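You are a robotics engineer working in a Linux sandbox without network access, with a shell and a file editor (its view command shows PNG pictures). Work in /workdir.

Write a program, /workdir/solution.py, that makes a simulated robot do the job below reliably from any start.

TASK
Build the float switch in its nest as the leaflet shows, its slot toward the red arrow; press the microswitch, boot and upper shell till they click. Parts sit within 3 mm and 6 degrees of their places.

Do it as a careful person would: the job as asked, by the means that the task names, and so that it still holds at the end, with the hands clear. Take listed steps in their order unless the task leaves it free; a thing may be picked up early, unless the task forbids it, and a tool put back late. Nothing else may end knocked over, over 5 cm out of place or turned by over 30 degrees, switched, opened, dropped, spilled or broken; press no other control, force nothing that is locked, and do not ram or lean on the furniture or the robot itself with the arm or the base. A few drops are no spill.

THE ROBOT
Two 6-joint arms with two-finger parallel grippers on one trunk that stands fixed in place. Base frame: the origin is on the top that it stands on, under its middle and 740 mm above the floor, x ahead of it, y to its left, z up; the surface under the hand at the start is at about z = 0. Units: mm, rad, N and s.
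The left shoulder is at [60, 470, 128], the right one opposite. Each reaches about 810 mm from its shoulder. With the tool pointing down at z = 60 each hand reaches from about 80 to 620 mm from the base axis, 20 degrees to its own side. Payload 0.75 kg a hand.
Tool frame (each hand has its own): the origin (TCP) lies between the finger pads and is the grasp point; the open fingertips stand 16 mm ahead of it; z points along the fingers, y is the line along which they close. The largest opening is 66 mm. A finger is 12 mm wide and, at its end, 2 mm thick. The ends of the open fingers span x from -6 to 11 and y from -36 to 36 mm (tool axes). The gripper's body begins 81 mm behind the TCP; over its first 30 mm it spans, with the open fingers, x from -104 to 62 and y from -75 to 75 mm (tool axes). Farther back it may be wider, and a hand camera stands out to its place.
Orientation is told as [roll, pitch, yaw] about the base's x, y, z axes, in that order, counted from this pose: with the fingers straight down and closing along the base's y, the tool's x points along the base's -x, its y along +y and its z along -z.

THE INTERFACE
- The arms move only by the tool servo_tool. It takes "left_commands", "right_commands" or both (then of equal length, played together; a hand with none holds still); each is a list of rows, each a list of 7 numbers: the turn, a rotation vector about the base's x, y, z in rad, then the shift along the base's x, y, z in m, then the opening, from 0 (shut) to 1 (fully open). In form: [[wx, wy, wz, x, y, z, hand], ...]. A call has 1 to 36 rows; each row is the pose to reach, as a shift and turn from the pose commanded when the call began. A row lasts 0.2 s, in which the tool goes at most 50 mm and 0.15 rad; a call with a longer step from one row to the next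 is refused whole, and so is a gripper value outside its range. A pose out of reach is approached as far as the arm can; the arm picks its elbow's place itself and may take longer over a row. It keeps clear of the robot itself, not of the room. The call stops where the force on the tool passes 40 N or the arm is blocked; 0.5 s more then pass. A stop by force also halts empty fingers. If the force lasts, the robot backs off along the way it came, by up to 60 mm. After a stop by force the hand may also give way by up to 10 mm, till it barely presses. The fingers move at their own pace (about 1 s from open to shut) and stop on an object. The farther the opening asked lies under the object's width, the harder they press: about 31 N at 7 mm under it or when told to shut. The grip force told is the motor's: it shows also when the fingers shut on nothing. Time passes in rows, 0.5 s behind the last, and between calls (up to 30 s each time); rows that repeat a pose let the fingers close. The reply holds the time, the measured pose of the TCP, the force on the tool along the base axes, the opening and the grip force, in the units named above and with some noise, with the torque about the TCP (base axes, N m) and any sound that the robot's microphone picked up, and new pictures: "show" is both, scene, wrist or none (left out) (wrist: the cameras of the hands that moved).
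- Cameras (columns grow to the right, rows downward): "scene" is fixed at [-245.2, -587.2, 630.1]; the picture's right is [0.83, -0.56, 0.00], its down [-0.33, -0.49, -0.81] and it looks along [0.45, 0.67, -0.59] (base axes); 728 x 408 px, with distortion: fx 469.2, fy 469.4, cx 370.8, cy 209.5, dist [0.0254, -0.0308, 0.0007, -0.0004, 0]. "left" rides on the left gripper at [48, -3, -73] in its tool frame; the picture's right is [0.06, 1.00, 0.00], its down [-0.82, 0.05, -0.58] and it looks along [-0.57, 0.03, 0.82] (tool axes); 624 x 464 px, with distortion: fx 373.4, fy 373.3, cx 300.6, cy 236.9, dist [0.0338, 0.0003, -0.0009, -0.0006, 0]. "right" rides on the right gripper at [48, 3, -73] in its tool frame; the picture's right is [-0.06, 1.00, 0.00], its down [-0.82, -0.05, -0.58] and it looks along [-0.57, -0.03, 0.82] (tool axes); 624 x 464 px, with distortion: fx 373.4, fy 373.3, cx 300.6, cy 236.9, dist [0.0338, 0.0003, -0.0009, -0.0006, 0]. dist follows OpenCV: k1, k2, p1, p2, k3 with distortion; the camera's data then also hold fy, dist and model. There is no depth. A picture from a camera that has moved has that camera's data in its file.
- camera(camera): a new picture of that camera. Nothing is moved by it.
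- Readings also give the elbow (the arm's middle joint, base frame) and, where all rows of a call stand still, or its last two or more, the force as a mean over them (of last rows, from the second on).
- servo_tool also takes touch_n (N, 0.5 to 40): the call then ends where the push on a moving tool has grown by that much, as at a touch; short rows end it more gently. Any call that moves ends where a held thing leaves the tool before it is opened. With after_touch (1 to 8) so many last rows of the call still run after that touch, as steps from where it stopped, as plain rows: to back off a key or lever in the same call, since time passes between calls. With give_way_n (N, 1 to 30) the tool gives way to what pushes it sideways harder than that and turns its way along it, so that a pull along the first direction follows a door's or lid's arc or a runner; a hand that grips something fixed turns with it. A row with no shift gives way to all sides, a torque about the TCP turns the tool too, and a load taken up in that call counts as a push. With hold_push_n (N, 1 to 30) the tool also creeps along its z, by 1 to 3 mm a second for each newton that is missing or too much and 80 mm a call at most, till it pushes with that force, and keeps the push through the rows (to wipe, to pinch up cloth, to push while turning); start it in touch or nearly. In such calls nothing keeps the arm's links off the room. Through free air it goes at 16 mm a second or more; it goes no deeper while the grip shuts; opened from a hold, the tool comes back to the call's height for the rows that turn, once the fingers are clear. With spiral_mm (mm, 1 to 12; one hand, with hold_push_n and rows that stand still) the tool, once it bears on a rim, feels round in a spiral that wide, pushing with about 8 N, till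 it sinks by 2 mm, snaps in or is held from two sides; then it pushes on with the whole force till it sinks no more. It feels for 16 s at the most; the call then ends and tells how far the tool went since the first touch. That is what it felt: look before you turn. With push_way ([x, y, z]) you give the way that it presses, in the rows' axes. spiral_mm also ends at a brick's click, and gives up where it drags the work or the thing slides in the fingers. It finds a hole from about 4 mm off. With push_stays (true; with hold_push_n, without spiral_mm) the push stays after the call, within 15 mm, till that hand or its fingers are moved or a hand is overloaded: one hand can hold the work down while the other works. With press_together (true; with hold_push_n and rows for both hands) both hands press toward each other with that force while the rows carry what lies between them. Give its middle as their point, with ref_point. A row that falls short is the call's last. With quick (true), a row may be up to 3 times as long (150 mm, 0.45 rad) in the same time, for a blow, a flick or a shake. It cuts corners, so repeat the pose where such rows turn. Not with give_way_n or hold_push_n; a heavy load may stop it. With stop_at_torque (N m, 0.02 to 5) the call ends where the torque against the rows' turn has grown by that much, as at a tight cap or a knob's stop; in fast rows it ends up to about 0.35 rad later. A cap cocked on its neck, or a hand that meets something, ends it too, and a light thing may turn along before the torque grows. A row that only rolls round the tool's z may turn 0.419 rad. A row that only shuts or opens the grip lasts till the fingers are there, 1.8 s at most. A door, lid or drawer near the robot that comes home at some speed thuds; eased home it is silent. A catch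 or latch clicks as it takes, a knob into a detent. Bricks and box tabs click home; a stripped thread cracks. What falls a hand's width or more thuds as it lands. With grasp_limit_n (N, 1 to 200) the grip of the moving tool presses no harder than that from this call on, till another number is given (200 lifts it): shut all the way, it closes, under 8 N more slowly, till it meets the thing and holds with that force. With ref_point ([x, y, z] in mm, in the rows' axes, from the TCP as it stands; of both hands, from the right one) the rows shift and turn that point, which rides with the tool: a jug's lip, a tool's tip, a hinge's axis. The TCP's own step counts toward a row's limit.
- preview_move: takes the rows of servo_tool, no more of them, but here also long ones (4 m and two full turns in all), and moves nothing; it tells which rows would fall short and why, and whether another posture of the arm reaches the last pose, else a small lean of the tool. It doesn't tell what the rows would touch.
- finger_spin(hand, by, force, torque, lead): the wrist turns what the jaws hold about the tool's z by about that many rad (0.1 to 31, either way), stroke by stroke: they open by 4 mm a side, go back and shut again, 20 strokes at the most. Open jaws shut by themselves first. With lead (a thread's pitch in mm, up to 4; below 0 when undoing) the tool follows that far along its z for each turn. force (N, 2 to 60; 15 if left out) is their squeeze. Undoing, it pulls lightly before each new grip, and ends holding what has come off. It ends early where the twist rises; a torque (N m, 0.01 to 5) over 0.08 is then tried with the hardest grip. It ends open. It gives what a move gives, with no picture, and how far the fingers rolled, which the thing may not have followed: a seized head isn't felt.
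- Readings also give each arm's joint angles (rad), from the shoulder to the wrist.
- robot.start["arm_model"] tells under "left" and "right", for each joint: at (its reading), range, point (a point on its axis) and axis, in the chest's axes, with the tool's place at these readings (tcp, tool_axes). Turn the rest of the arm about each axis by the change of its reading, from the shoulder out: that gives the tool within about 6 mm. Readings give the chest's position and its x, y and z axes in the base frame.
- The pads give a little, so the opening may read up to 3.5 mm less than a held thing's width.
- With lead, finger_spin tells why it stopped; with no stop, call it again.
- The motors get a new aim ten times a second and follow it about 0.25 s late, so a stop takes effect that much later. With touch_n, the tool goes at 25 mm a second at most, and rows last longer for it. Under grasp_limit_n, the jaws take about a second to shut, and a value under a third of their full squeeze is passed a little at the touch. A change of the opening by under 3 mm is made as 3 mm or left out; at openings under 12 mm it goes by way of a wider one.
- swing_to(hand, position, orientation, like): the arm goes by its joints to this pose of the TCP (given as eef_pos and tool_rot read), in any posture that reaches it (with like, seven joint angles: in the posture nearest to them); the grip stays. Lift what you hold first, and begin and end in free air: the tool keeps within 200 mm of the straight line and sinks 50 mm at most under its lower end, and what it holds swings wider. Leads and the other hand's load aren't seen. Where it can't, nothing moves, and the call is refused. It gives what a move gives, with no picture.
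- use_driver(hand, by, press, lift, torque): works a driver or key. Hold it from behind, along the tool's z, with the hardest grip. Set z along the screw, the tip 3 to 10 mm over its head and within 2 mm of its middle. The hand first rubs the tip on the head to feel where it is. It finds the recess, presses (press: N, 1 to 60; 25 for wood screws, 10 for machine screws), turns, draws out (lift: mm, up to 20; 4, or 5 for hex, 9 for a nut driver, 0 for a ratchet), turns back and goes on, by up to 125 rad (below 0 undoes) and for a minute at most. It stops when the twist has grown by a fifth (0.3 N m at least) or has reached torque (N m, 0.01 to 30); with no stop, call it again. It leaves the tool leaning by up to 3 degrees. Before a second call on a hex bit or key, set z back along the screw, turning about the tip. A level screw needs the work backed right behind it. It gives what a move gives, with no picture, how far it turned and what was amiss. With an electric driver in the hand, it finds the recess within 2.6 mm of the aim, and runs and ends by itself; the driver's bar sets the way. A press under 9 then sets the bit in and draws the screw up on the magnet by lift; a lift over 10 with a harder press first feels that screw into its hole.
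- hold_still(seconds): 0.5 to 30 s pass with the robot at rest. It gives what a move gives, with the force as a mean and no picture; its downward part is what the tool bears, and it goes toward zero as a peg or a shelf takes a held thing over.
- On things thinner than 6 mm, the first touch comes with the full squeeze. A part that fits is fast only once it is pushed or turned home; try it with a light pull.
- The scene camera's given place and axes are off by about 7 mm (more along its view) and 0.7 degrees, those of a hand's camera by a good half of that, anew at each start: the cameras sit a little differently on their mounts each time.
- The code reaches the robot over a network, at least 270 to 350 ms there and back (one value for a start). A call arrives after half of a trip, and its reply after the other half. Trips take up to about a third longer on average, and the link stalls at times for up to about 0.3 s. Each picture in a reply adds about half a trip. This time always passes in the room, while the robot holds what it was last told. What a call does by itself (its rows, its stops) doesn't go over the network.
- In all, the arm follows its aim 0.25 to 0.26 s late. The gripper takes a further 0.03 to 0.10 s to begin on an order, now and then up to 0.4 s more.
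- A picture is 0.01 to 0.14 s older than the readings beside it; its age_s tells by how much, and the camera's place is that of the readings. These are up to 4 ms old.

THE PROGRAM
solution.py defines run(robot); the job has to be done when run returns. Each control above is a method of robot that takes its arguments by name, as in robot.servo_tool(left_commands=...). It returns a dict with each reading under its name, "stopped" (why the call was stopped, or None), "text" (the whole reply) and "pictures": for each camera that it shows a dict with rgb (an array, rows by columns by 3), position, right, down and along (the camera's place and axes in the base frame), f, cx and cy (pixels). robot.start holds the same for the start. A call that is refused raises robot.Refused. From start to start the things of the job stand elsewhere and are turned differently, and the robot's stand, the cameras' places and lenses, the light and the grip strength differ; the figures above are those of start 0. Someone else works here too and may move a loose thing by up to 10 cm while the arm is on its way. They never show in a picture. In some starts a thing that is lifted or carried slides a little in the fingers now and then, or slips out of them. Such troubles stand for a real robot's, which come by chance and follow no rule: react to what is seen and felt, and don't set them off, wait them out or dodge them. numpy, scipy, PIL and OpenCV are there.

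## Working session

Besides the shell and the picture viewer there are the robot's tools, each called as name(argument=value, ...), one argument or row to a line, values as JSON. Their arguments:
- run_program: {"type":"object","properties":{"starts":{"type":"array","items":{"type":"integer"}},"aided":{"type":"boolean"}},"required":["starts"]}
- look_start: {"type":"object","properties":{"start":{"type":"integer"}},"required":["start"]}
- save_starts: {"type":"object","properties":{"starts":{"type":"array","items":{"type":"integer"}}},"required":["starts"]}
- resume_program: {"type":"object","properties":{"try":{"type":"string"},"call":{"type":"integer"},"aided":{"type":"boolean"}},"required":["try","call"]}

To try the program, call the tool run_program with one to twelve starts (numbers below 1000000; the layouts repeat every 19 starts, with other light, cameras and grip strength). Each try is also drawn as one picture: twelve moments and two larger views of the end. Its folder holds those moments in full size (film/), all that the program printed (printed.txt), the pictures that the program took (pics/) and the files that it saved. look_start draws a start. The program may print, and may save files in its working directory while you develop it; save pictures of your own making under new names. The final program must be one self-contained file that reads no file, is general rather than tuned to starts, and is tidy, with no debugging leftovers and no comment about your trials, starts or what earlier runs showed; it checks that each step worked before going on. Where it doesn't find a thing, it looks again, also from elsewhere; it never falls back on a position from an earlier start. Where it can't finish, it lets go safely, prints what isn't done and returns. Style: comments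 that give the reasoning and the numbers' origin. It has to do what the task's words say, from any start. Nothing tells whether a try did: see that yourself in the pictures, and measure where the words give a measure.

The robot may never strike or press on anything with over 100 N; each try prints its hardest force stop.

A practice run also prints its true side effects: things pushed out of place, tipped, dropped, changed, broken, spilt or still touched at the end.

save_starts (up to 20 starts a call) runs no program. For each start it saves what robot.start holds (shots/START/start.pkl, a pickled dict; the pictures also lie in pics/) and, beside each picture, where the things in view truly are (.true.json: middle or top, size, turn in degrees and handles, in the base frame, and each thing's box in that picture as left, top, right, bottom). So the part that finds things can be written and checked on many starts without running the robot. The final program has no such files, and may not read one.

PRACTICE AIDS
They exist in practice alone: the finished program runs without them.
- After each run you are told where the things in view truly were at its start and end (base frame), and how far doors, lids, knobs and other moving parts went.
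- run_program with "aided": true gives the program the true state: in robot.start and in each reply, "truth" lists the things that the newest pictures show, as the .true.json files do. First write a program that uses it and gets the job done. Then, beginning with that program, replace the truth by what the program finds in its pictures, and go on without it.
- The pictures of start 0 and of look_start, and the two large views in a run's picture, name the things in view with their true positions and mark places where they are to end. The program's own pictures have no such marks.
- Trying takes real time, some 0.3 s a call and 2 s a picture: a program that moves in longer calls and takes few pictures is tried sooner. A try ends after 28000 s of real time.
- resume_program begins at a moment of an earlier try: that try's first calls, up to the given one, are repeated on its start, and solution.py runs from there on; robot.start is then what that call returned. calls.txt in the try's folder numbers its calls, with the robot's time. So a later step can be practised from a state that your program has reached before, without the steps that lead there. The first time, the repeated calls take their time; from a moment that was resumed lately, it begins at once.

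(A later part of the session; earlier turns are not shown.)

```bash
cd /workdir && cat src/e_bench.py
```

```text
# The trunk's and the arms' feet as x, y, radius and height, and points on them and on their slimmer posts.
FEET = [(0, 0, 50, 100), (60, 470, 105, 30), (60, -470, 105, 30)]
POSTS = np.vstack([circle(radius * (1 if z < height else 0.7), z, 40, x, y)
                   for x, y, radius, height in FEET for z in range(10, 200, 15)])


class Bench:
    """What stands on the table, as far as the hand cameras have shown it."""

    SURE = 0.62    # of a part's edges, 65 % and more mostly find contrast where it truly lies, under 60 % elsewhere
    LIKELY = 0.36  # a part's merit (see candidate) is about 0.5 to 0.85 where it truly lies, up to 0.35 elsewhere
    BUSY = 0.038   # an empty nest or cage is up to 0.034 busy (see Picture.colours), the ball 0.041 to 0.085

    def __init__(self, arms):
        self.scene, self.things, self.last_seen, self.built = Scene(arms), {}, {}, [NEST]
        self.failures = []  # the moves that went wrong

    def obstacles(self, but=None):
        """Points on all that a hand must keep clear of."""
        return np.vstack([POSTS, *(apply(thing.pose, part.skin) for part, thing in self.things.items() if part is not but)])

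    def neighbours(self, part, T, gap):
        """The other things whose outline, seen from above, comes within gap mm of the part at T."""
        def close(other, at):
            points = apply(inv(at) @ T, part.skin[::5]) - other.middle
            return (abs(points) < other.size / 2 + gap + 100 * abs(at[2, :3]).round()).all(1).any()
        return [other for other, thing in self.things.items() if other not in (part, LEAFLET) and close(other, thing.pose)]

    def screens(self, view, part, T, gap=30):
        """The triangles of the things near a part at T that may hide it in a view."""
        to_camera = inv(view.camera())
        return [other.mesh.front(to_camera @ self.things[other].pose) for other in self.neighbours(part, T, gap)]

    def lies_on(self, part, T):
        """Which of the nest and the lower shell a part at T overlaps."""
        return [other for other in self.neighbours(part, T, -2) if other is NEST or other is LOWER and part is not NEST]

    def askew(self, part, T):
        """Whether a part at T may lie on or lean against something."""
        return bool(self.lies_on(part, T) or apart(T, rested(part, T), 40) > 5 and self.neighbours(part, T, 4))

    def note(self, part, T):
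        """A part now lies at T: flat on the table, unless something else may bear it."""
        tilt, height = (0.1, 5) if self.askew(part, T) else (0.002, 0.1)
        self.things[part] = Thing(part, T if height > 1 else rested(part, T), (tilt, tilt, 1, 50, 50, height))

    def home(self, part):
        """Where a part belongs."""
        return self.things[NEST if part is LOWER else LOWER].pose @ part.place

    def count_as_built(self, part):
        """Its pocket holds a part within half a millimetre, which is closer than one view tells."""
        self.things[part] = Thing(part, self.home(part), (0.002, 0.002, 0.1, 5, 5, 0.3))
        self.built += [part] * (part not in self.built)

    def lose(self, part):
        self.last_seen[part] = self.things.pop(part).pose

    def fit(self, view, part, T, loose, tilt=0.02):
        """Fit a part's edges to a view, from the pose T that may be loose mm and tilt rad off."""
        to_camera, screens = inv(view.camera()), view.screens + self.screens(view, part, T)
        doubt = turned_doubt(to_camera, [tilt, tilt, tilt + 0.03 * loose, loose + 1, loose + 1, 100 * tilt])
        fit = EdgeFit(view.picture, part.mesh, to_camera @ T, screens).settle(loose, doubt)
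        if loose > 2 and fit.score > 0.3:
            # From the better pose other edges show, and those that had settled wrongly get another chance.
            return max(fit, EdgeFit(view.picture, part.mesh, fit.T, screens).settle(loose, doubt), key=lambda f: f.score)
        return fit

    def trial_fit(self, view, part, T, loose, tilt):
        """Like fit, where the part may not be there: an empty pocket has a box's edges, too. The colours tell:
        a part's top has its own to over 50 % (the steel's sides mirror the table), the pocket to under 5 %."""
        fit = self.fit(view, part, T, loose, tilt)
        heights = apply(view.camera() @ fit.T, part.skin)[:, 2]
        pixels = view.picture.project(apply(fit.T, part.skin[heights > heights.max() - 0.3 * np.ptp(heights)]))
        own = np.max([sample(view.colours()[name], pixels[None])[0] for name in part.tones], axis=0)
        own = own[view.picture.usable(pixels)]
        fit.score *= own.sum() > 0.35 * len(own)
        return fit

    def sight(self, view, part, loose=2.0, sure=SURE):
        """Look for a known thing where it is expected; tells whether it is there."""
        thing = self.things[part]
        fit = self.fit(view, part, thing.pose, loose)
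        trace('    sight', part.name, round(fit.score, 2), round(fit.share, 2), step_to(view.camera() @ fit.T, thing.pose) * DEG)
        if fit.score > sure:
            self.scene.add(view, thing, fit)
        return fit.score > sure

    def matches(self, view, part, tumbled, floor, where):
        """Where a part's colours match a view, leaving out what other things cover (but not those it may lie on)."""
        camera, mask = view.camera(), view.picture.covered.copy()
        # Against the pale nest, only a part of a strong colour stands out.
        grounds = (LOWER,) if part in (WEIGHT, CAGE, SWITCH) else (LOWER, NEST)
        for other in (NEST, *ORDER, LEAFLET):
            if other is not part and other in self.things:
                shape = np.zeros_like(mask)
                view.picture.paint(shape, other.mesh, inv(camera) @ self.things[other].pose, 1)
                mask = mask & ~shape | view.picture.covered if floor and other in grounds else mask | shape
        return search(view.picture, view.colours(), camera, part, resting_poses(part, tumbled), mask, where, floor)

    def candidate(self, view, part, where, tumbled=False, floor=0.0, tilt=0.03):
        """Of the best few matches in a view, the one of most merit, which is its colours' score times
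        its edges': (merit, pose, fit) or None."""
        found, matches = [], self.matches(view, part, tumbled, floor, where)
        leans = [(0, 0)] + [(0.25, 0), (-0.25, 0), (0, 0.25), (0, -0.25)] * (tilt > 0.1)
        for score, T in matches:
            if len(found) < 3 + 3 * tumbled and score > 0.25 and all(apart(T, other, 60) > 20 for _, other, _ in found):
                starts = [T @ pose(part.middle, turn(T[:2, :3].T @ lean)) @ pose(-part.middle) for lean in leans]
                fits = [self.trial_fit(view, part, start, 8 if part is NEST else 3, tilt) for start in starts]
                fit = max(fits, key=lambda fit: fit.score)
                # Tipped over, a part shows fewer edges, which then fit more easily: it needs a lead in its colours, too.
                usual = T[2, 2] > 0.9 or T[2, 0] < -0.9 and part is SWITCH
                found.append((score * fit.score * (1 if usual else 0.85 * score / matches[0][0]), T, fit))
        return max(found, key=lambda entry: entry[0], default=None)

    def fallen(self, view, part, where):
        """Like candidate, for a part that may lie any way up: on the table, or aslant on other things."""
        flat_down = self.candidate(view, part, where, True)
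        if flat_down and flat_down[0] > 0.45 and flat_down[2].score > 0.7:
            return flat_down
        aslant = self.candidate(view, part, where, True, NEST_TOP, 0.15)
        if aslant:
            # Something must bear it, and nothing is higher than 45 mm. Being freer, this fit must also be a tenth better.
            merit, T = 0.9 * aslant[0], view.camera() @ aslant[2].T
            borne = self.askew(part, T) and -6 < apply(T, part.feet)[:, 2].min() < 45
            if borne and not (flat_down and flat_down[0] >= merit):
                return merit, T, aslant[2]
        return flat_down

    # ------------------------------------------------------------ the leaflet and the nest

    def find_leaflet(self, views):
        """Its foot is the straight line, across the way ahead, with table before it and paper behind."""
        x, y = np.mgrid[280:620:3.0, -520:520:3.0]
        votes, counts = np.zeros((2, *x.shape)), np.zeros(x.shape)
        for view in views:
            points = apply(inv(view.camera()), np.dstack([x, y, 0 * x]))
            pixels = view.picture.project(points)
            usable = view.picture.usable(pixels) & (points[..., 2] > 20)
            votes += [sample(view.colours()[name], pixels) * usable for name in ('table', 'pale')]
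            counts += usable
        table, paper = votes / np.maximum(counts, 1)
        # It stands behind the parts and faces the robot to within 30 degrees.
        at_x, at_y, yaw = np.mgrid[320:560:3.0, -260:260:10.0, -0.5:0.5:0.025].reshape(3, -1, 1)
        along, score = np.linspace(-205, 205, 30), 0
        for behind, image in ((-20, table), (-6, table), (6, paper - table), (20, paper - table)):
            rows = (at_x + behind * np.cos(yaw) - along * np.sin(yaw) - x[0, 0]) / 3
            columns = (at_y + behind * np.sin(yaw) + along * np.cos(yaw) - y[0, 0]) / 3
            score += image[rows.clip(0, x.shape[0] - 1).astype(int), columns.clip(0, x.shape[1] - 1).astype(int)].mean(1)
        best = score.argmax(), 0
        self.things[LEAFLET] = Thing(LEAFLET, flat(at_x[best], at_y[best], 0, yaw[best]))

    def on_table(self, x, y):
        """Whether places are on the free top: before or beside the leaflet, and off the robot's feet."""
        T = inv(self.things[LEAFLET].pose)
        free = (T[0, 0] * x + T[0, 1] * y + T[0, 3] < 0) | (abs(T[1, 0] * x + T[1, 1] * y + T[1, 3]) > 225)
        return free & np.all([np.hypot(x - at_x, y - at_y) > radius for at_x, at_y, radius, _ in FEET], axis=0)

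    def sight_nest(self, view):
        """Tells whether a view shows the nest, also while the arm is so little known that it seems 90 mm off.
        Its plate and frame have parallel edges, on which a wrong fit gets up to 62 %: ask for more."""
        if not self.sight(view, NEST, 6, 0.7):
            found = self.candidate(view, NEST, self.on_table, floor=NEST_TOP, tilt=0.06)
            if not found or found[2].score < 0.7 or apart(found[1], self.things[NEST].pose, 100) > 90:
                return False
            self.scene.add(view, self.things[NEST], found[2])
        self.scene.solve(3)
        return True

    def find_nest(self, views):
        found = [(self.candidate(view, NEST, self.on_table, floor=NEST_TOP, tilt=0.06), view) for view in views]
        found = [(*entry, view) for entry, view in found if entry and entry[2].score > 0.7]
        found.sort(key=lambda entry: -entry[0])
        # Only in a view of most of it do the arrow and the ring tell one end from the other.
        if found and found[0][0] > 0.4:
            self.note(NEST, found[0][1])
            for *_, view in found:
                self.sight_nest(view)

    # ------------------------------------------------------------ the parts

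    def find_parts(self, views, parts, fallen=False):
        """Find parts, the surest first: several are grey, and one that is found hides its place from the others."""
        missing = [part for part in parts if part not in self.things and part is not BALL]
        seek = self.fallen if fallen else self.candidate
        found = [(seek(view, part, self.on_table), part, view) for view in views for part in missing]
        found = sorted(((*entry, part, view) for entry, part, view in found if entry), key=lambda entry: -entry[0])
        for merit, T, fit, part, view in found:
            taken = self.neighbours(part, T, -2) and apart(T, rested(part, T), 40) < 5
            if part not in self.things and merit > self.LIKELY and fit.score > self.SURE and not taken:
                trace('  found', part.name, round(merit, 2), round(fit.score, 2), T[:3, 3], T[2, :3], [round(m, 2) for m, t, _, p, _ in found if p is part and apart(t, T, 30) > 25][:1], [(p.name, round(m, 2)) for m, t, _, p, _ in found if p is not part and apart(t, T, 0) < 20][:1])
                self.note(part, T)
                self.scene.add(view, self.things[part], fit)
                self.scene.solve()
                # Other views of it help to tie the two arms together.
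                for _, other_T, other_fit, other, other_view in found:
                    if other is part and other_view is not view and other_fit.score > 0.66 and apart(other_T, T, 40) < 25:
                        self.scene.add(other_view, self.things[part], other_fit)
                self.scene.solve()
        if 0 < sum(part not in self.things for part in missing) < len(missing):
            self.find_parts(views, parts, fallen)
        elif BALL in parts and BALL not in self.things:
            merit, T = max((self.ball_in(view, self.on_table) for view in views), key=lambda entry: entry[0])
            trace('  found ball', round(merit, 2), T[:3, 3])
            if merit > 0.62:  # where it truly lies, its best view gives 0.75 and more
                self.things[BALL] = Thing(BALL, T)

    def busy_places(self, view, T, half):
        """On the pale nest or cage the ball's colour tells nothing, but inside them nothing else is as busy.
        Yields the busiest places within half mm (x, y) of T, as (how busy, pose)."""
        x, y = np.mgrid[-half[0] - 8:half[0] + 8.5, -half[1] - 8:half[1] + 8.5]
        points = apply(inv(view.camera()) @ T, np.dstack([x, y, 0 * x + 11]))
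        pixels = view.picture.project(points)
        disc = cv2.getStructuringElement(cv2.MORPH_ELLIPSE, (17, 17)).astype(np.float32)
        busy = np.sqrt(sample(view.colours()['busy'], pixels)) * (view.picture.usable(pixels) & (points[..., 2] > 20))
        means = cv2.matchTemplate(busy, disc / disc.sum(), cv2.TM_CCORR)
        for _ in range(8):
            _, best, _, (column, row) = cv2.minMaxLoc(means)
            yield best ** 2, T @ flat(row - half[0], column - half[1], 0)
            cv2.circle(means, (column, row), 10, 0, -1)

    def bedded(self, T):
        """The ball over the place T, come to lie on whatever is there."""
        skin = np.vstack([T[:3, 3] * [1, 1, 0], *(apply(self.things[other].pose, other.skin)
                                                  for other in self.neighbours(BALL, T, 2))])
        rises = 9.5 ** 2 - ((skin[:, :2] - T[:2, 3]) ** 2).sum(1)
        return flat(*T[:2, 3], np.max(skin[rises > 0, 2] + np.sqrt(rises[rises > 0])) - 9.5)

    def ball_in_shell(self, view):
        """Its height follows from its place, on the lower shell's floor, ribs or wall, and the other way round."""
        def over_shell(x, y):
            return (abs(apply(inv(shell), np.stack([x, y, 0 * x], -1))[..., :2]) < LOWER.size[:2] / 2).all(-1)
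        T = shell = self.things[LOWER].pose
        for _ in range(2):
            score, T = (self.matches(view, BALL, False, self.bedded(T)[2, 3], over_shell) + [(0, T)])[0]
        return score, self.bedded(T)

    def ball_on_plate(self, view):
        """The nest's corner bolts and its lettering, along one side, are as busy as the ball. But from within 260 mm
        they match at most 60 % of its outline, and the rest of the nest 54 %."""
        found, nest = [(0, np.eye(4))], self.things[NEST].pose
        for busy, T in self.busy_places(view, nest, (80, 53)):
            if busy > 0.75 * self.BUSY and apart(view.camera(), T, 0) < 260:
                for loose in (5, 2):
                    fit = self.fit(view, BALL, self.bedded(T), loose, 0.001)
                    T = view.camera() @ fit.T
                x, y, _ = (inv(nest) @ T)[:3, 3]
                if fit.share > 0.6 and fit.score > (0.64 if y < -33 or y > 35 and abs(x) > 50 else 0.55):
                    found.append((fit.score + 0.1, self.bedded(T)))
        return max(found, key=lambda entry: entry[0])

    def ball_in(self, view, where):
        """The likeliest place of the ball in a view, on the table, the nest or the lower shell: (merit, pose)."""
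        found = [self.ball_on_plate(view)] + self.matches(view, BALL, False, 0, where)[:1]
        if LOWER in self.things:
            found.append(self.ball_in_shell(view))
        if CAGE in self.built or LOWER not in self.things or not self.lies_on(LOWER, self.things[LOWER].pose):
            # The half sizes are those of the cage's and the nest's inside, less the ball's radius.
            around = (self.home(BALL), (7, 2)) if CAGE in self.built else (self.things[NEST].pose, (46, 20))
            busy, T = next(self.busy_places(view, *around))
            found.append((min(0.9, 0.55 * busy / self.BUSY), pose(T[:3, 3])))
        return max(found, key=lambda entry: entry[0] * bool(where(*entry[1][:2, 3])))

    def locate(self, view, part, loose):
        """See a loose part from near by, up to loose mm from where it was; tells whether it is seen.
        Failing that, seek it within 140 mm: someone may have moved it by 100."""
        old = self.things[part].pose

        def within(reach):
            return lambda x, y: (np.hypot(x - old[0, 3], y - old[1, 3]) < reach) & self.on_table(x, y)
        if part is BALL:
            merit, T = self.ball_in(view, within(140))
            trace('    ball', round(merit, 2), T[:3, 3] - old[:3, 3])
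            if merit > 0.55:
                self.things[BALL] = Thing(BALL, pose(T[:3, 3], old[:3, :3]))
            return merit > 0.55
        tilt = 0.1 if self.askew(part, old) else 0.02
        fit = self.trial_fit(view, part, old, loose, tilt)
        if part in (LOWER, UPPER) and loose > 2:
            # The wrong way round, a shell's outline still fits, but of all its edges 7 to 20 % fewer do.
            turned = self.trial_fit(view, part, old @ HALF_TURN, loose, tilt)
            fit = turned if turned.score > fit.score + 0.04 else fit
        trace('    locate', part.name, round(fit.score, 2), round(fit.share, 2), step_to(view.camera() @ fit.T, old) * DEG)
        sure = self.SURE if loose > 2 else 0.55
        if fit.score < (0.7 if loose > 2 else sure):
            # Where something much like it still lies, it can only have turned or tipped.
            found = self.fallen(view, part, within(40 if fit.score > 0.55 else 140))
            trace('    instead', found and (round(found[0], 2), round(found[2].score, 2), step_to(found[1], old) * DEG))
            if found and found[0] > 0.25 and apart(found[2].T, fit.T, 20) < 3:
                sure = 0.45  # its colours, sought afresh, point to the same place
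            elif found and found[0] > (0.2 if found[2].score > 0.7 else self.LIKELY) and found[2].score > fit.score + 0.05:
                fit = found[2]
        if fit.score < sure:
            return False
        T = view.camera() @ fit.T
        # Earlier sightings count only as long as it hasn't stirred.
        if loose > 2 or apart(T, old, 30) > 6:
            self.note(part, T)
        self.scene.add(view, self.things[part], fit)
        return True

    def in_view(self, view, part):
        """Whether a view ought to show most of a part."""
        T = self.things[part].pose
        return EdgeFit(view.picture, part.mesh, inv(view.camera()) @ T, self.screens(view, part, T)).share > 0.7

    def ball_off_middle(self, view):
        """How far along its cage the ball lies from the middle; None if it isn't seen in there."""
        busy, T = next(self.busy_places(view, self.home(BALL), (7, 1)))
        fit = self.fit(view, BALL, T, 2, 0.001)
        # Where most of its outline shows, that gives the line of sight, which meets its known height within 0.5 mm.
        places = view.camera()[:3, 3], apply(view.camera() @ fit.T if fit.score > 0.65 else T, BALL.middle)
        eye, seen = apply(inv(self.home(BALL)), places) - BALL.middle
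        off = eye[0] + (seen[0] - eye[0]) * eye[2] / (eye[2] - seen[2])
        trace('    ball in cage', round(busy, 3), round(fit.score, 2), round(off, 1), round((inv(self.home(BALL)) @ T)[0, 3], 1))
        return None if busy < self.BUSY else off

    def in_place(self, view, part, sure=0.4):
        """Whether a view shows a part in its place, within the 3 mm and 6 degrees that the task allows."""
        if part is BALL:
            return self.ball_off_middle(view) is not None
        fit = self.trial_fit(view, part, self.home(part), 1.5, 0.005)
        trace('    in place', part.name, round(fit.score, 2), step_to(view.camera() @ fit.T, self.home(part)) * DEG)
        return fit.score > sure and apart(view.camera() @ fit.T, self.home(part), 25) < 2.8

    def see_load(self, view):
        """Fit what the hand holds; tells whether it is seen. The jaws centre and square it,
        but it may have slid down and pitched between them."""
        load, camera, to_camera = view.arm.load, view.camera(), inv(view.arm.camera_mount())
        screens = self.screens(view, load.part, camera @ to_camera @ load.pose, 20)
        down, pitching = -camera[2, :3] @ to_camera[:3, :3] * [1, 0, 1], load.part is not BALL
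        axes = to_camera @ pose(R=turn([0, np.arctan2(down[0], down[2]), 0]))
        # The doubts of a load that has stayed as it was taken, and of one that has slid; a slide is of some 6 mm.
        stayed, slid = (turned_doubt(axes, [0.006, 0.006 + pitch * pitching, 0.006, 0.8, 0.4, slide])
                        for pitch, slide in ((0.01, 1), (0.08, 6)))

        def fit(T, loose):
            edges = EdgeFit(view.picture, load.part.mesh, to_camera @ T, screens)
            return edges.settle(loose, slid, edges.T)
        best = max(fit(load.pose, 0), fit(load.pose, 2), key=lambda edges: edges.score)
        for pitch, slide in product((0, 0.15, -0.15, 0.3, -0.3) if pitching else (0,), (2, 7, 12)):
            if best.score < 0.68:
                other = fit(pose(TIP + down * slide, turn([0, pitch, 0])) @ pose(-TIP) @ load.guess, 5)
                best = other if other.score > best.score + 0.08 else best
        if best.score > 0.5:
            # Weigh what is seen against how it was taken: as having stayed, unless that is 3 doubts less likely.
            (offset, doubt), taken = best.verdict(), to_camera @ load.guess
            step = step_to(best.T, taken) + offset
            surprise = [step @ inv(prior + doubt) @ step for prior in (stayed, slid)]
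            prior = slid if surprise[0] > surprise[1] + 3 ** 2 else stayed
            load.pose = inv(to_camera) @ nudged(taken, prior @ inv(prior + doubt) @ step)
            trace('    load', round(best.score, 2), round(best.share, 2), step_to(inv(to_camera) @ best.T, load.guess) * DEG, step_to(load.pose, load.guess) * DEG, 'SLID' * (prior is slid))
        trace('    load NOT SEEN', round(best.score, 2), round(best.share, 2)) if best.score <= 0.5 else None
        view.screens = [load.part.mesh.front(to_camera @ load.pose)]
        # The ball mirrors the fingers, so its outline may not show; the jaws' opening vouches for it.
        return best.score > 0.5 or load.part is BALL
```

```bash
cd /workdir && cat src/g_hand.py
```

```text
# ---------------------------------------------------------------- what a hand does

def tip_height(T):
    return apply(T, TIP)[2]


class Hand(Arm):
    """An arm with its camera and jaws. It nears everything in steps and corrects each by what it sees."""

    bench = move = None

    def travel(self, goal, look=True):
        """Go to a pose over all that stands on the table, no higher than leaves 10 mm of room."""
        points = self.bench.obstacles(self.load and self.load.part)
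        opening = max(self.opening, self.aimed_opening)
        stride = 35 if not self.load else 12 if self.load.part is BALL else 25  # a ball that slips out rolls on
        # Where a hand that turns would sweep the leaflet, it first draws back to x = 330.
        for height, farthest in product((50, 80, 120, 170), (np.inf, 330)):
            start, end = (pose((min(farthest - T[0, 3], 0), 0, max(height - tip_height(T), 0))) @ T
                          for T in (self.tool(), goal))
            if self.solve(start, self.q + self.errors[:6], -0.012) is None or self.solve(end) is None:
                continue
            up, over = self.line(start, 20), self.solve(end)
            shares = eased(max(abs(over - up[-1]).max() / 0.16, norm(end[:3, 3] - start[:3, 3]) / stride))
            across = [up[-1] + (over - up[-1]) * share for share in shares]
            if all(min(room(points, self.tool(q), opening, self.load)) > 10 for q in across[1:-1]):
                down = self.line(goal, 15, over) if apart(goal, end, 100) > 1 else []
                return self.follow(up + across + down, look)
        raise Trouble(f'the {self.side} hand has no free way there')

    def station(self, y, pitch=0.0):
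        """A pose high over the table and before the leaflet: the wrist y mm out to its own side,
        the hand pitched back by pitch degrees."""
        R = tool_turn(0, (0, np.radians(pitch)))
        return pose((250, self.sign * y, 480) + 200 * R[:, 2], R)

    def park(self):
        """Go where it is clear of the work and of the other hand."""
        if apart(self.tool(), self.station(360), 100) > 40:
            self.travel(self.station(360), look=False)

    def view_from(self, point, distance, turns):
        """Look at a point with the first of some tool turns that the arm can take up; None if it can't with any."""
        for R in turns:
            # The middle of what the fingers leave free of the picture lies 16 degrees off the tool's axis.
            T = pose(point - R @ (self.camera_mount()[:3, 3] + distance * np.array([-0.28, 0, 0.96])), R)
            reached = self.solve(T, spare=0.5 * Planner.SPARE + 0.02) is not None
            if reached and min(room(self.bench.obstacles(), T, FULL_OPENING)) > 25:
                self.travel(T)
                return View(self)
        return None

    def see_fingers(self):
        """See its own fingers, half and fully open; if they don't stand out, against another background."""
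        for y, pitch in ((360, 0), (260, 10), (160, 20)):
            if pitch:
                self.travel(self.station(y, pitch), look=False)
            seen = False
            for opening in (30, FULL_OPENING):
                self.jaws(opening, look=True)
                seen |= self.bench.scene.sight_fingers(View(self))
            if seen:
                return
        raise GiveUp(f'the {self.side} camera does not show its fingers')

    def take_in(self, view):
        """Bring what was sighted in a view to bear on where the hand, its load and the things are."""
        mount = self.camera_mount()
        self.bench.scene.solve()
        self.slop = view.slop if view.settled else self.slop
        if self.load:
            # The load was seen from the camera, so it moves with the camera's estimated mount.
            self.load.pose, self.load.guess = self.camera_mount() @ inv(mount) @ [self.load.pose, self.load.guess]

    def see_part(self, part, loose):
        """Tells whether the last picture shows a loose part."""
        view = View(self)
        if not self.bench.locate(view, part, loose):
            return False
        self.take_in(view)
        return True

    def see_work(self):
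        """See the load and the nest with what is in it."""
        view = View(self)
        if self.load and not (self.holds() and self.bench.see_load(view)):
            raise Trouble(f'the {self.load.part.name} is not in the hand as it was')
        for part in (NEST, LOWER):
            if part in self.bench.built and not self.bench.sight(view, part, 2):
                self.bench.sight(view, part, 6, 0.7)
        self.take_in(view)
        return view

    def holds(self):
        """Whether the jaws press on something other than each other; empty, they reach their aim within 3 mm."""
        return self.opening > self.aimed_opening + 3 and self.reply[self.side + '_grip_force'] > 5

    # ------------------------------------------------------------ taking

    def over_grip(self, back):
        """The tool's pose so far back along its fingers from the grip on the part, where that was seen last."""
        return self.bench.things[self.move.part].pose @ self.move.grip @ pose(-UP * back)

    def approach(self, move, backs):
        """Come in to a part in steps that end so many mm short of the grip, looking before each."""
        part, self.move, self.aimed_opening, self.heard = move.part, move, move.opening, ''
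        planned = self.bench.things[part].pose
        self.travel(self.over_grip(Planner.BACK))
        # The survey has it to within 9 mm, a close view to within 2.
        for back, loose in zip(backs, (9, 2, 2)):
            if not self.see_part(part, loose):
                if loose > 2:
                    self.bench.lose(part)
                raise Trouble(f'the {part.name} is not to be seen where it was')
            if apart(self.bench.things[part].pose, planned, 40) > 16:  # beyond the room that the plan has left
                self.bench.failures.pop()
                raise Moved(f'the {part.name} lies elsewhere than was thought')
            trace('   off', step_to(self.over_grip(0), self.tool()) * DEG)
            self.go(self.over_grip(back), 8, look=back > 0)

    def drag(self, move):
        """Draw a part over the table, pinched between the jaws or under the shut fingertips."""
        part, things, pinched = move.part, self.bench.things, move.width > 0
        self.approach(move, [22, 0] if pinched else [22])
        self.jaws(0)
        self.go(raised(self.over_grip(0), 2 if pinched else -5), 3, free=False)
        trace('   on top', self.opening, move.width, step_to(self.tool(), self.over_grip(0)) * DEG, self.reply[self.side + '_force'])
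        # The fingertips hold on a shell hardly better than it does on the table; at 15 N its weight counts for little.
        shift = (move.goal - things[part].pose)[:3, 3]
        self.follow(self.line(pose(shift) @ self.tool(), 5), free=False, press=0 if pinched else 15)
        trace('   dragged', self.opening, step_to(self.tool(), move.goal @ move.grip) * DEG, self.reply[self.side + '_force'])
        # It may have stayed behind anywhere on the way.
        self.bench.note(part, pose(0.7 * shift) @ things[part].pose)
        self.bench.lose(part)
        if pinched:
            self.jaws(move.opening)
        self.go(raised(self.tool(), 40))

    def pick(self, move):
        """Take a part and lift it."""
        part, things, grip = move.part, self.bench.things, self.over_grip
        self.approach(move, [22, 7, 0])
        # A move ends within about 1.5 mm of its aim, unless the hand has met something.
        for _ in range(3):
            trace('   grip', step_to(grip(0), self.tool()) * DEG)
            if apart(self.tool(), grip(0), 0) < 1.8:
                break
            self.go(grip(0), 2, free=False)
        if apart(self.tool(), grip(0), 0) > 4:
            raise Trouble(f'something keeps the fingers from the {part.name}')
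        # The jaws centre and square it, but along them it stays where it lay.
        off = apply(inv(self.tool()) @ things[part].pose, part.middle) - apply(inv(move.grip), part.middle)
        held = pose(off * [1, 0, 1]) @ inv(move.grip)
        # So far under its width, the jaws keep their full squeeze if it slides down to where it is narrower.
        self.jaws(move.width - 16)
        trace('   closed', self.opening, move.width, self.reply[self.side + '_grip_force'])
        if not (self.holds() and -4.5 < self.opening - move.width < 2):  # the pads give by up to 3.5 mm
            raise Trouble(f'the jaws have not got the {part.name}')
        self.load = Thing(part, held)
        self.bench.lose(part)
        self.go(raised(self.tool(), 30), 8, look=True)
        self.see_load()

    def see_load(self):
        """Make sure that the load is still there, and see how it is held."""
        if not self.holds():
            raise Trouble(f'the {self.load.part.name} has slipped out of the jaws')
        self.bench.see_load(View(self))

    # ------------------------------------------------------------ putting down

    def bringing(self, goal):
        """The tool's pose that has the load at goal."""
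        return goal @ inv(self.load.pose)

    def lean_on(self, q, forces):
        """Aim past the angles q so that the fingertips press down with these forces (N) in turn."""
        down = np.sign(self.push(q, 1)) * (abs(self.push(q, 1)) > 1e-4)
        self.send([self.lead(q, down) + self.push(q, force) for force in forces])

    def let_go(self, play):
        """Open by play mm, draw the fingers out, and look."""
        self.bench.last_seen[self.load.part], self.load = self.tool() @ self.load.pose, None
        self.jaws(self.move.width + play)
        self.go(self.tool() @ pose(-UP * 35), 8, look=True)

    def put_down(self, goal):
        """Set the load on the table, and see where it has come to lie."""
        part = self.load.part
        self.travel(raised(self.bringing(goal), 20))
        self.see_load()
        self.go(raised(self.bringing(goal), 3), 6)
        # Away from the nest the table's height is sure to 3 mm only: go on till the hand stays behind.
        for depth in (2, 4, 6):
            self.go(raised(self.bringing(goal), -depth), 2, free=False)
            trace('   down', depth, step_to(self.tool(), self.bringing(goal)) * DEG, self.reply[self.side + '_force'])
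            if tip_height(self.tool()) > tip_height(self.bringing(goal)) - depth + 1.2:
                break
        # Take the pressure off first, or the fingers would jump down as they open.
        self.send([(self.command + self.lead(self.q, 0)) / 2, self.lead(self.q, 0)])
        self.let_go(10)
        T = self.bench.last_seen[part]
        self.bench.things[part] = Thing(part, rested(part, T) if part is not BALL else pose(goal[:3, 3]))
        if not self.see_part(part, 4):
            self.bench.lose(part)

    # ------------------------------------------------------------ building

    def home_of(self, part):
        """Like Bench.home, but turned the way the part is being set in."""
        return self.bench.things[NEST if part is LOWER else LOWER].pose @ self.move.goal

    def over_home(self, height):
        """The tool's pose that has the load so high over its place."""
        return raised(self.bringing(self.home_of(self.load.part)), height)

    def miss(self):
        """The step by which the load is off its place."""
        return step_to(self.tool(), self.over_home(0))

    def line_up(self, heights):
        """Come down over the place in steps of (height, tolerance), and at each correct by what is seen
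        till no corner of the load is farther off than that."""
        for height, tolerance in heights:
            for _ in range(4):
                move = self.go if norm(self.miss()[3:5]) < 10 else self.travel
                move(self.over_home(height), look=True)
                self.see_work()
                trace('   hover', height, self.miss() * DEG)
                if norm(self.miss()[3:5]) + self.load.part.reach * abs(self.miss()[2]) < tolerance:
                    break

    def press_home(self):
        """Lower the load into its place and press; tells whether it is home."""
        clicks = self.load.part.clicks
        self.go(self.over_home(0), 2, free=False)
        trace('   down', self.miss() * DEG, self.reply[self.side + '_force'], self.heard)
        for radius in (1.2, 2.2):
            if self.miss()[5] > 3:
                # It has caught on an edge: circle under light pressure till it slips in.
                level = self.over_home(self.miss()[5] - 2.5)
                ring = [self.solve_near(pose(at) @ level, self.q, 0.1) for at in circle(radius, 0, 8)]
                self.follow(ring + ring[:2], free=False)
                trace('   circled', self.miss() * DEG, self.reply[self.side + '_force'], self.heard)
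                self.go(self.over_home(0), 2, free=False)
                trace('   down', self.miss() * DEG, self.reply[self.side + '_force'], self.heard)
        q = self.solve_near(self.over_home(0), self.q, 0.1)
        # Push fits take 6 to 30 N. Press harder by steps till it clicks, staying under the 40 N that stop the arm.
        for force in (4, 10, 16, 22, 28) if clicks else (4,):
            self.lean_on(q, (force - 3, force, force))
            trace('   press', force, self.miss() * DEG, self.reply[self.side + '_force'], self.heard)
            if 'snap' in self.heard or norm(self.reply[self.side + '_force']) > 33:
                break
        down = self.miss()[5] < 2.5
        # Let off at once, the arm would spring up and jolt the work.
        self.lean_on(q, np.linspace(force, -1, force // 5 + 3)[1:])
        trace('   relaxed', self.miss() * DEG, self.reply[self.side + '_force'], self.heard)
        return 'snap' in self.heard if clicks else down

    def set_in(self):
        """Build the load in, let go, and make sure that it sits in its place."""
        part, things = self.load.part, self.bench.things
        if part is BALL:
            # The cage has no room for the fingers beside the ball: they stop 1 mm over its sides, and the ball drops in.
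            self.line_up([(30, 2), (CAGE_SIDE + 1 - CAGE_FLOOR - BALL.grip, 0.9)])
        else:
            # At 32 mm it clears the parts beside it, at 13 the lower shell's lip and at 8 the ribs and the nest's frame.
            self.line_up([(32, 2), (13, 1), (8, 0.7)])
            if not self.press_home():
                self.line_up([(13, 1), (8, 0.6)])
                if not self.press_home():
                    raise Trouble(f'the {part.name} does not go home')
        self.let_go(7)  # wider, the fingers would meet the lower shell's wall
        things[part] = Thing(part, self.home_of(part))
        if part is not LOWER:
            # It has half a millimetre of play in the nest.
            things[LOWER] = Thing(LOWER, things[LOWER].pose, (0.002, 0.002, 0.1, 5, 5, 0.3))
        view = self.see_work()
        # A part that has clicked is fast.
        if not (part.clicks or self.bench.in_place(view, part)):
            raise Trouble(f'the {part.name} is not to be seen in its place')
        self.bench.count_as_built(part)

    def centre_ball(self, move):
        """The ball has 7 mm to roll either way. Off its middle, roll it back under the shut fingertips,
        which go twice as far as it does. Tells whether it is seen in the cage."""
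        def tips(along, height):
            return self.bench.home(BALL) @ pose((along, 0, height)) @ move.grip
        self.move, self.aimed_opening = move, move.opening
        self.travel(tips(0, 25))
        for _ in range(4):
            off = self.bench.ball_off_middle(self.see_work())
            if off is None or abs(off) < 1.2:  # of the 3 mm allowed, 1 is kept for the upper shell's jolt
                break
            self.jaws(0)
            self.go(tips(1.5 * off, 6))
            for along, height in ((1.5 * off, -2), (-0.5 * off, -2), (-0.5 * off, 6)):
                self.go(tips(along, height), 1.5, free=False)
                trace('   roll', step_to(self.tool(), tips(along, height)) * DEG, self.reply[self.side + '_force'])
            self.aimed_opening = move.opening
            self.go(tips(0, 25), look=True)
        return off is not None

    def recover(self):
        """After trouble: get clear of the table, and put down what the jaws still hold."""
        if self.move and self.move.into_nest and self.move.part.clicks and 'snap' in self.heard:
            self.bench.count_as_built(self.move.part)
            self.load = None
        if self.load and not self.holds():
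            part, T = self.load.part, self.tool() @ self.load.pose
            over_home = self.move.into_nest and norm(self.miss()[3:5]) < 10
            self.bench.last_seen[part], self.load = self.home_of(part) if over_home else rested(part, T), None
        if not self.load and tip_height(self.tool()) < 45:  # lower, the fingers may be round something
            self.jaws(max(self.opening, self.move.width + 7))
            self.go(self.tool() @ pose(-UP * 40), 8)
        if self.load or not self.command_known:
            self.go(raised(self.tool(), max(65 - tip_height(self.tool()), 1)), 8)
        if not self.command_known:
            self.swing(self.q)  # on the spot, only to know the commanded pose again
        if self.load:
            move = Planner(self.bench, [self], self.load.part).way_out(self.move, self.tool() @ self.load.pose)
            if not move:
                raise GiveUp(f'there is no place to put the {self.load.part.name} down')
            self.move = move
            self.put_down(move.goal)
```

```bash
cd /workdir && cat st.py t7.py t14.py mc5.py mc.py
```

```text
# load a saved job state and make Views from logged pictures
from dv import *
class Loader(pickle.Unpickler):
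    def persistent_load(s, k):
        return globals()[k[1]] if k[0] == 'class' else next(p for p in ORDER + [NEST, LEAFLET] if p.name == k[1]) if k[0] == 'part' else None
def state(run,call):
    fs=sorted(glob.glob(f'/workdir/runs/{run}/state_*.pkl'),key=lambda f:int(f.split('_')[-2]))
    f=[f for f in fs if int(f.split('_')[-2])<=call][-1]
    return Loader(open(f,'rb')).load()
def view_at(job,L,i):
    o=L[i]['o']; side=[c for c in o['pictures'] if c!='scene'][0]
    p=o['pictures'][side]; p['rgb']=rd(p['file'])
    h=next(h for h in job.hands if h.side==side); h.read(o); return View(h)
# planner on all true layouts; nest pose from tmp/nests.pkl
from dv import *
import json
nests=pickle.load(open('tmp/nests.pkl','rb'))
def true_pose(p,t):
    if p is SWITCH: return flat(*t['centre'][:2],0,np.radians(t['yaw']))@resting_poses(p,False)[0]
    if p is BALL: return flat(*t['centre'][:2],{10:0,18:8,14:4.1,22:12.5}[int(t['centre'][2])])
    T=flat(*t['centre'][:2],0,np.radians(t['yaw']))
    return T@pose((-10,0,0)) if p is BOOT else T
def layout(k):
    st=pickle.load(open(f'shots/{k}/start.pkl','rb')); R=type('R',(),dict(start=st)); arms=[Arm(R,s) for s in ('left','right')]; B=Bench(arms); d={}
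    for f in glob.glob(f'shots/{k}/pics/*.true.json'):
        for t in json.load(open(f))['things']: d[t['name']]=t
    for n,p in TRUTH.items(): B.things[p]=Thing(p,true_pose(p,d[n]))
    t=d['float switch leaflet']; B.things[LEAFLET]=Thing(LEAFLET,flat(*t['centre'][:2],0,np.radians(t['yaw']+90))@pose((-96.5,0,0)))
    B.things[NEST]=Thing(NEST,nests[k]); return arms,B
if __name__=='__main__':
  for k in map(int,sys.argv[1:] or range(19)):
    arms,B=layout(k); N=B.things[NEST].pose
    out=[]; t0=time.time()
    for p in [BALL]*bool(B.lies_on(BALL,B.things[BALL].pose))+ORDER:
        away=not out and p is BALL; s=p.name[:4]+':'
        for n in range(4):
            T=B.things[p].pose; m=Planner(B,arms,p).plan(away)
            if not m: s+=' NONE'; break
            tilt=lambda X:np.degrees(np.arccos(min(1,-X[2,2])))
            s+=' %s%d/%d/%.1f'%(m.arm.side[0],tilt(T@m.grip),m.opening-m.width,m.cost)
            B.things[p]=Thing(p,N@m.goal if m.into_nest else m.goal)
            if m.into_nest or away: break
            s+='>(%d,%d|%d)'%(*m.goal[:2,3],tilt(m.goal@m.grip))
        out.append(s)
    print(k,N[:2,3].round(),'%ds'%(time.time()-t0),' | '.join(out),flush=True)
from st import *
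job=state('042_start87',192); B=job.bench; P=Planner(B,job.hands,UPPER); T=B.things[UPPER].pose
middle,skin=apply(T,UPPER.middle),apply(T,UPPER.skin[::4]); low=cKDTree(P.points[P.points[:,2]<2*middle[2]])
spots=sorted((s for _,s in P.spots(T)),key=lambda s:norm(s-middle[:2]))[:30]
ms=[m for m in P.drags(T) if (T@m.grip)[2,0]>0]
for spot in spots[:10]:
    steps=np.linspace(0,1,20)[1:,None]*np.r_[spot-middle[:2],0]; goal=pose(steps[-1])@T
    free=all(low.query(skin+s)[0].min()>5 for s in steps); car=bool(P.carries(goal,P.same_rest(goal)))
    print(spot,free,car)
    if free and car:
        for m in ms[:24]:
            R=(T@m.grip)[:3,:3]
            r=[room(P.points,pose(s)@T@m.grip,0)[:2] for s in steps]
            q=m.arm.solve(goal@m.grip,spare=-0.5)
            print(f"    lean {np.degrees(np.arcsin(R[2,0])):.0f} jaw {np.degrees(np.arctan2(R[1,1],R[0,1]))-90:.0f} along {apply(m.grip,TIP)[0]:.0f} cost {m.cost:.1f}", P.strain(m.arm,goal@m.grip,raised(goal@m.grip,50)), np.min(r,0).round(), None if q is None else q.round(2).tolist())
print(job.hands[1].limits.round(2).tolist())
# a part that has dropped in or askew on its place: is there a plan?
from t7 import *
def show(m,T):
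    if m is None: return 'NONE'
    return f"{type(m).__name__[0]}{'-in' if m.into_nest else ''} {m.cost:.0f}"
for k in map(int,sys.argv[1:]):
    arms,B=layout(k); N=B.things[NEST].pose
    if B.lies_on(BALL,B.things[BALL].pose): B.things.pop(BALL)
    for p in ORDER:
        H=B.home(p); out=[]; sx,sy=p.size[:2]/2
        def tilt(axis,a,edge,off=(0,0,0)): return H@pose(off)@pose(edge)@pose(R=turn(np.array(axis)*np.radians(a)))@pose(-np.array(edge))
        cases={'seated':H,'low':raised(H,-0.5),'high':raised(H,0.6),'half':H@HALF_TURN,
               'side':tilt([1,0,0],np.degrees(5.5/2/sy),(0,-sy,0),(0,5,0)),'end':tilt([0,-1,0],np.degrees(5.5/2/sx),(-sx,0,0),(5,0,0)),'atop':H@flat(3,3,5.5,0.3)}
        for name,T in cases.items() if p is not BALL else ():
            B.things[p]=Thing(p,T); out.append(name+': '+show(Planner(B,arms,p).plan(),T))
        print(k,p.name,' | '.join(out),flush=True)
        B.things[p]=Thing(p,H); B.built.append(p)
# Monte Carlo: the due part is moved by 50..100 mm; can the planner still build it in?
from t7 import *
def chain(B,arms,p,away=False):
    N=B.things[NEST].pose; s=[]
    for n in range(5):
        m=Planner(B,arms,p).plan(away)
        if not m: return s+['NONE']
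        kind=getattr(m,'kind',None) or ('drag' if not m.width else 'in' if m.into_nest else 'put')
        s.append('%s%.0f'%(kind,m.cost))
        if m.into_nest or away: return s
        B.things[p]=Thing(p,m.goal)
    return s+['LOOP']
def cases(k,count):
    rng=np.random.default_rng(k); arms,B=layout(k); N=B.things[NEST].pose
    if B.lies_on(BALL,B.things[BALL].pose):
        B.things[BALL]=Thing(BALL,Planner(B,arms,BALL).plan(True).goal)
    for p in ORDER:
        T0=B.things[p].pose; n=0
        for _ in range(count*3):
            a,d=rng.uniform(0,2*np.pi),rng.uniform(50,100); T=pose((d*np.cos(a),d*np.sin(a),0))@T0
            sk=apply(T,p.skin[::3]); mid=apply(T,p.middle)
            ob=B.obstacles(p); ob=ob[ob[:,2]<40]
            if norm(mid[:2])<100 or mid[0]<0 or not B.on_table(*mid[:2]) or B.neighbours(p,T,0) or cKDTree(ob[:,:2]).query(sk[:,:2])[0].min()<8: continue
            n+=1
            if n>count: break
            B.things[p]=Thing(p,T); yield arms,B,p,T
            B.things[p]=Thing(p,T0)
        B.things[p]=Thing(p,(N if p is LOWER else B.things[LOWER].pose)@p.place); B.built.append(p)
if __name__=='__main__':
    rows=[]
    for k in range(int(sys.argv[1]),19,2):
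        t0=time.time()
        for n,(arms,B,p,T) in enumerate(cases(k,8)):
            t1=time.time(); s=chain(B,arms,p); rows.append((k,n,p.name,apply(T,p.middle)[:2].round(),round(np.degrees(np.arctan2(T[1,1],T[0,1]))),s,round(time.time()-t1,1)))
        print(k,round(time.time()-t0),flush=True)
    pickle.dump(rows,open(f'tmp/mc{sys.argv[1]}.pkl','wb'))
```

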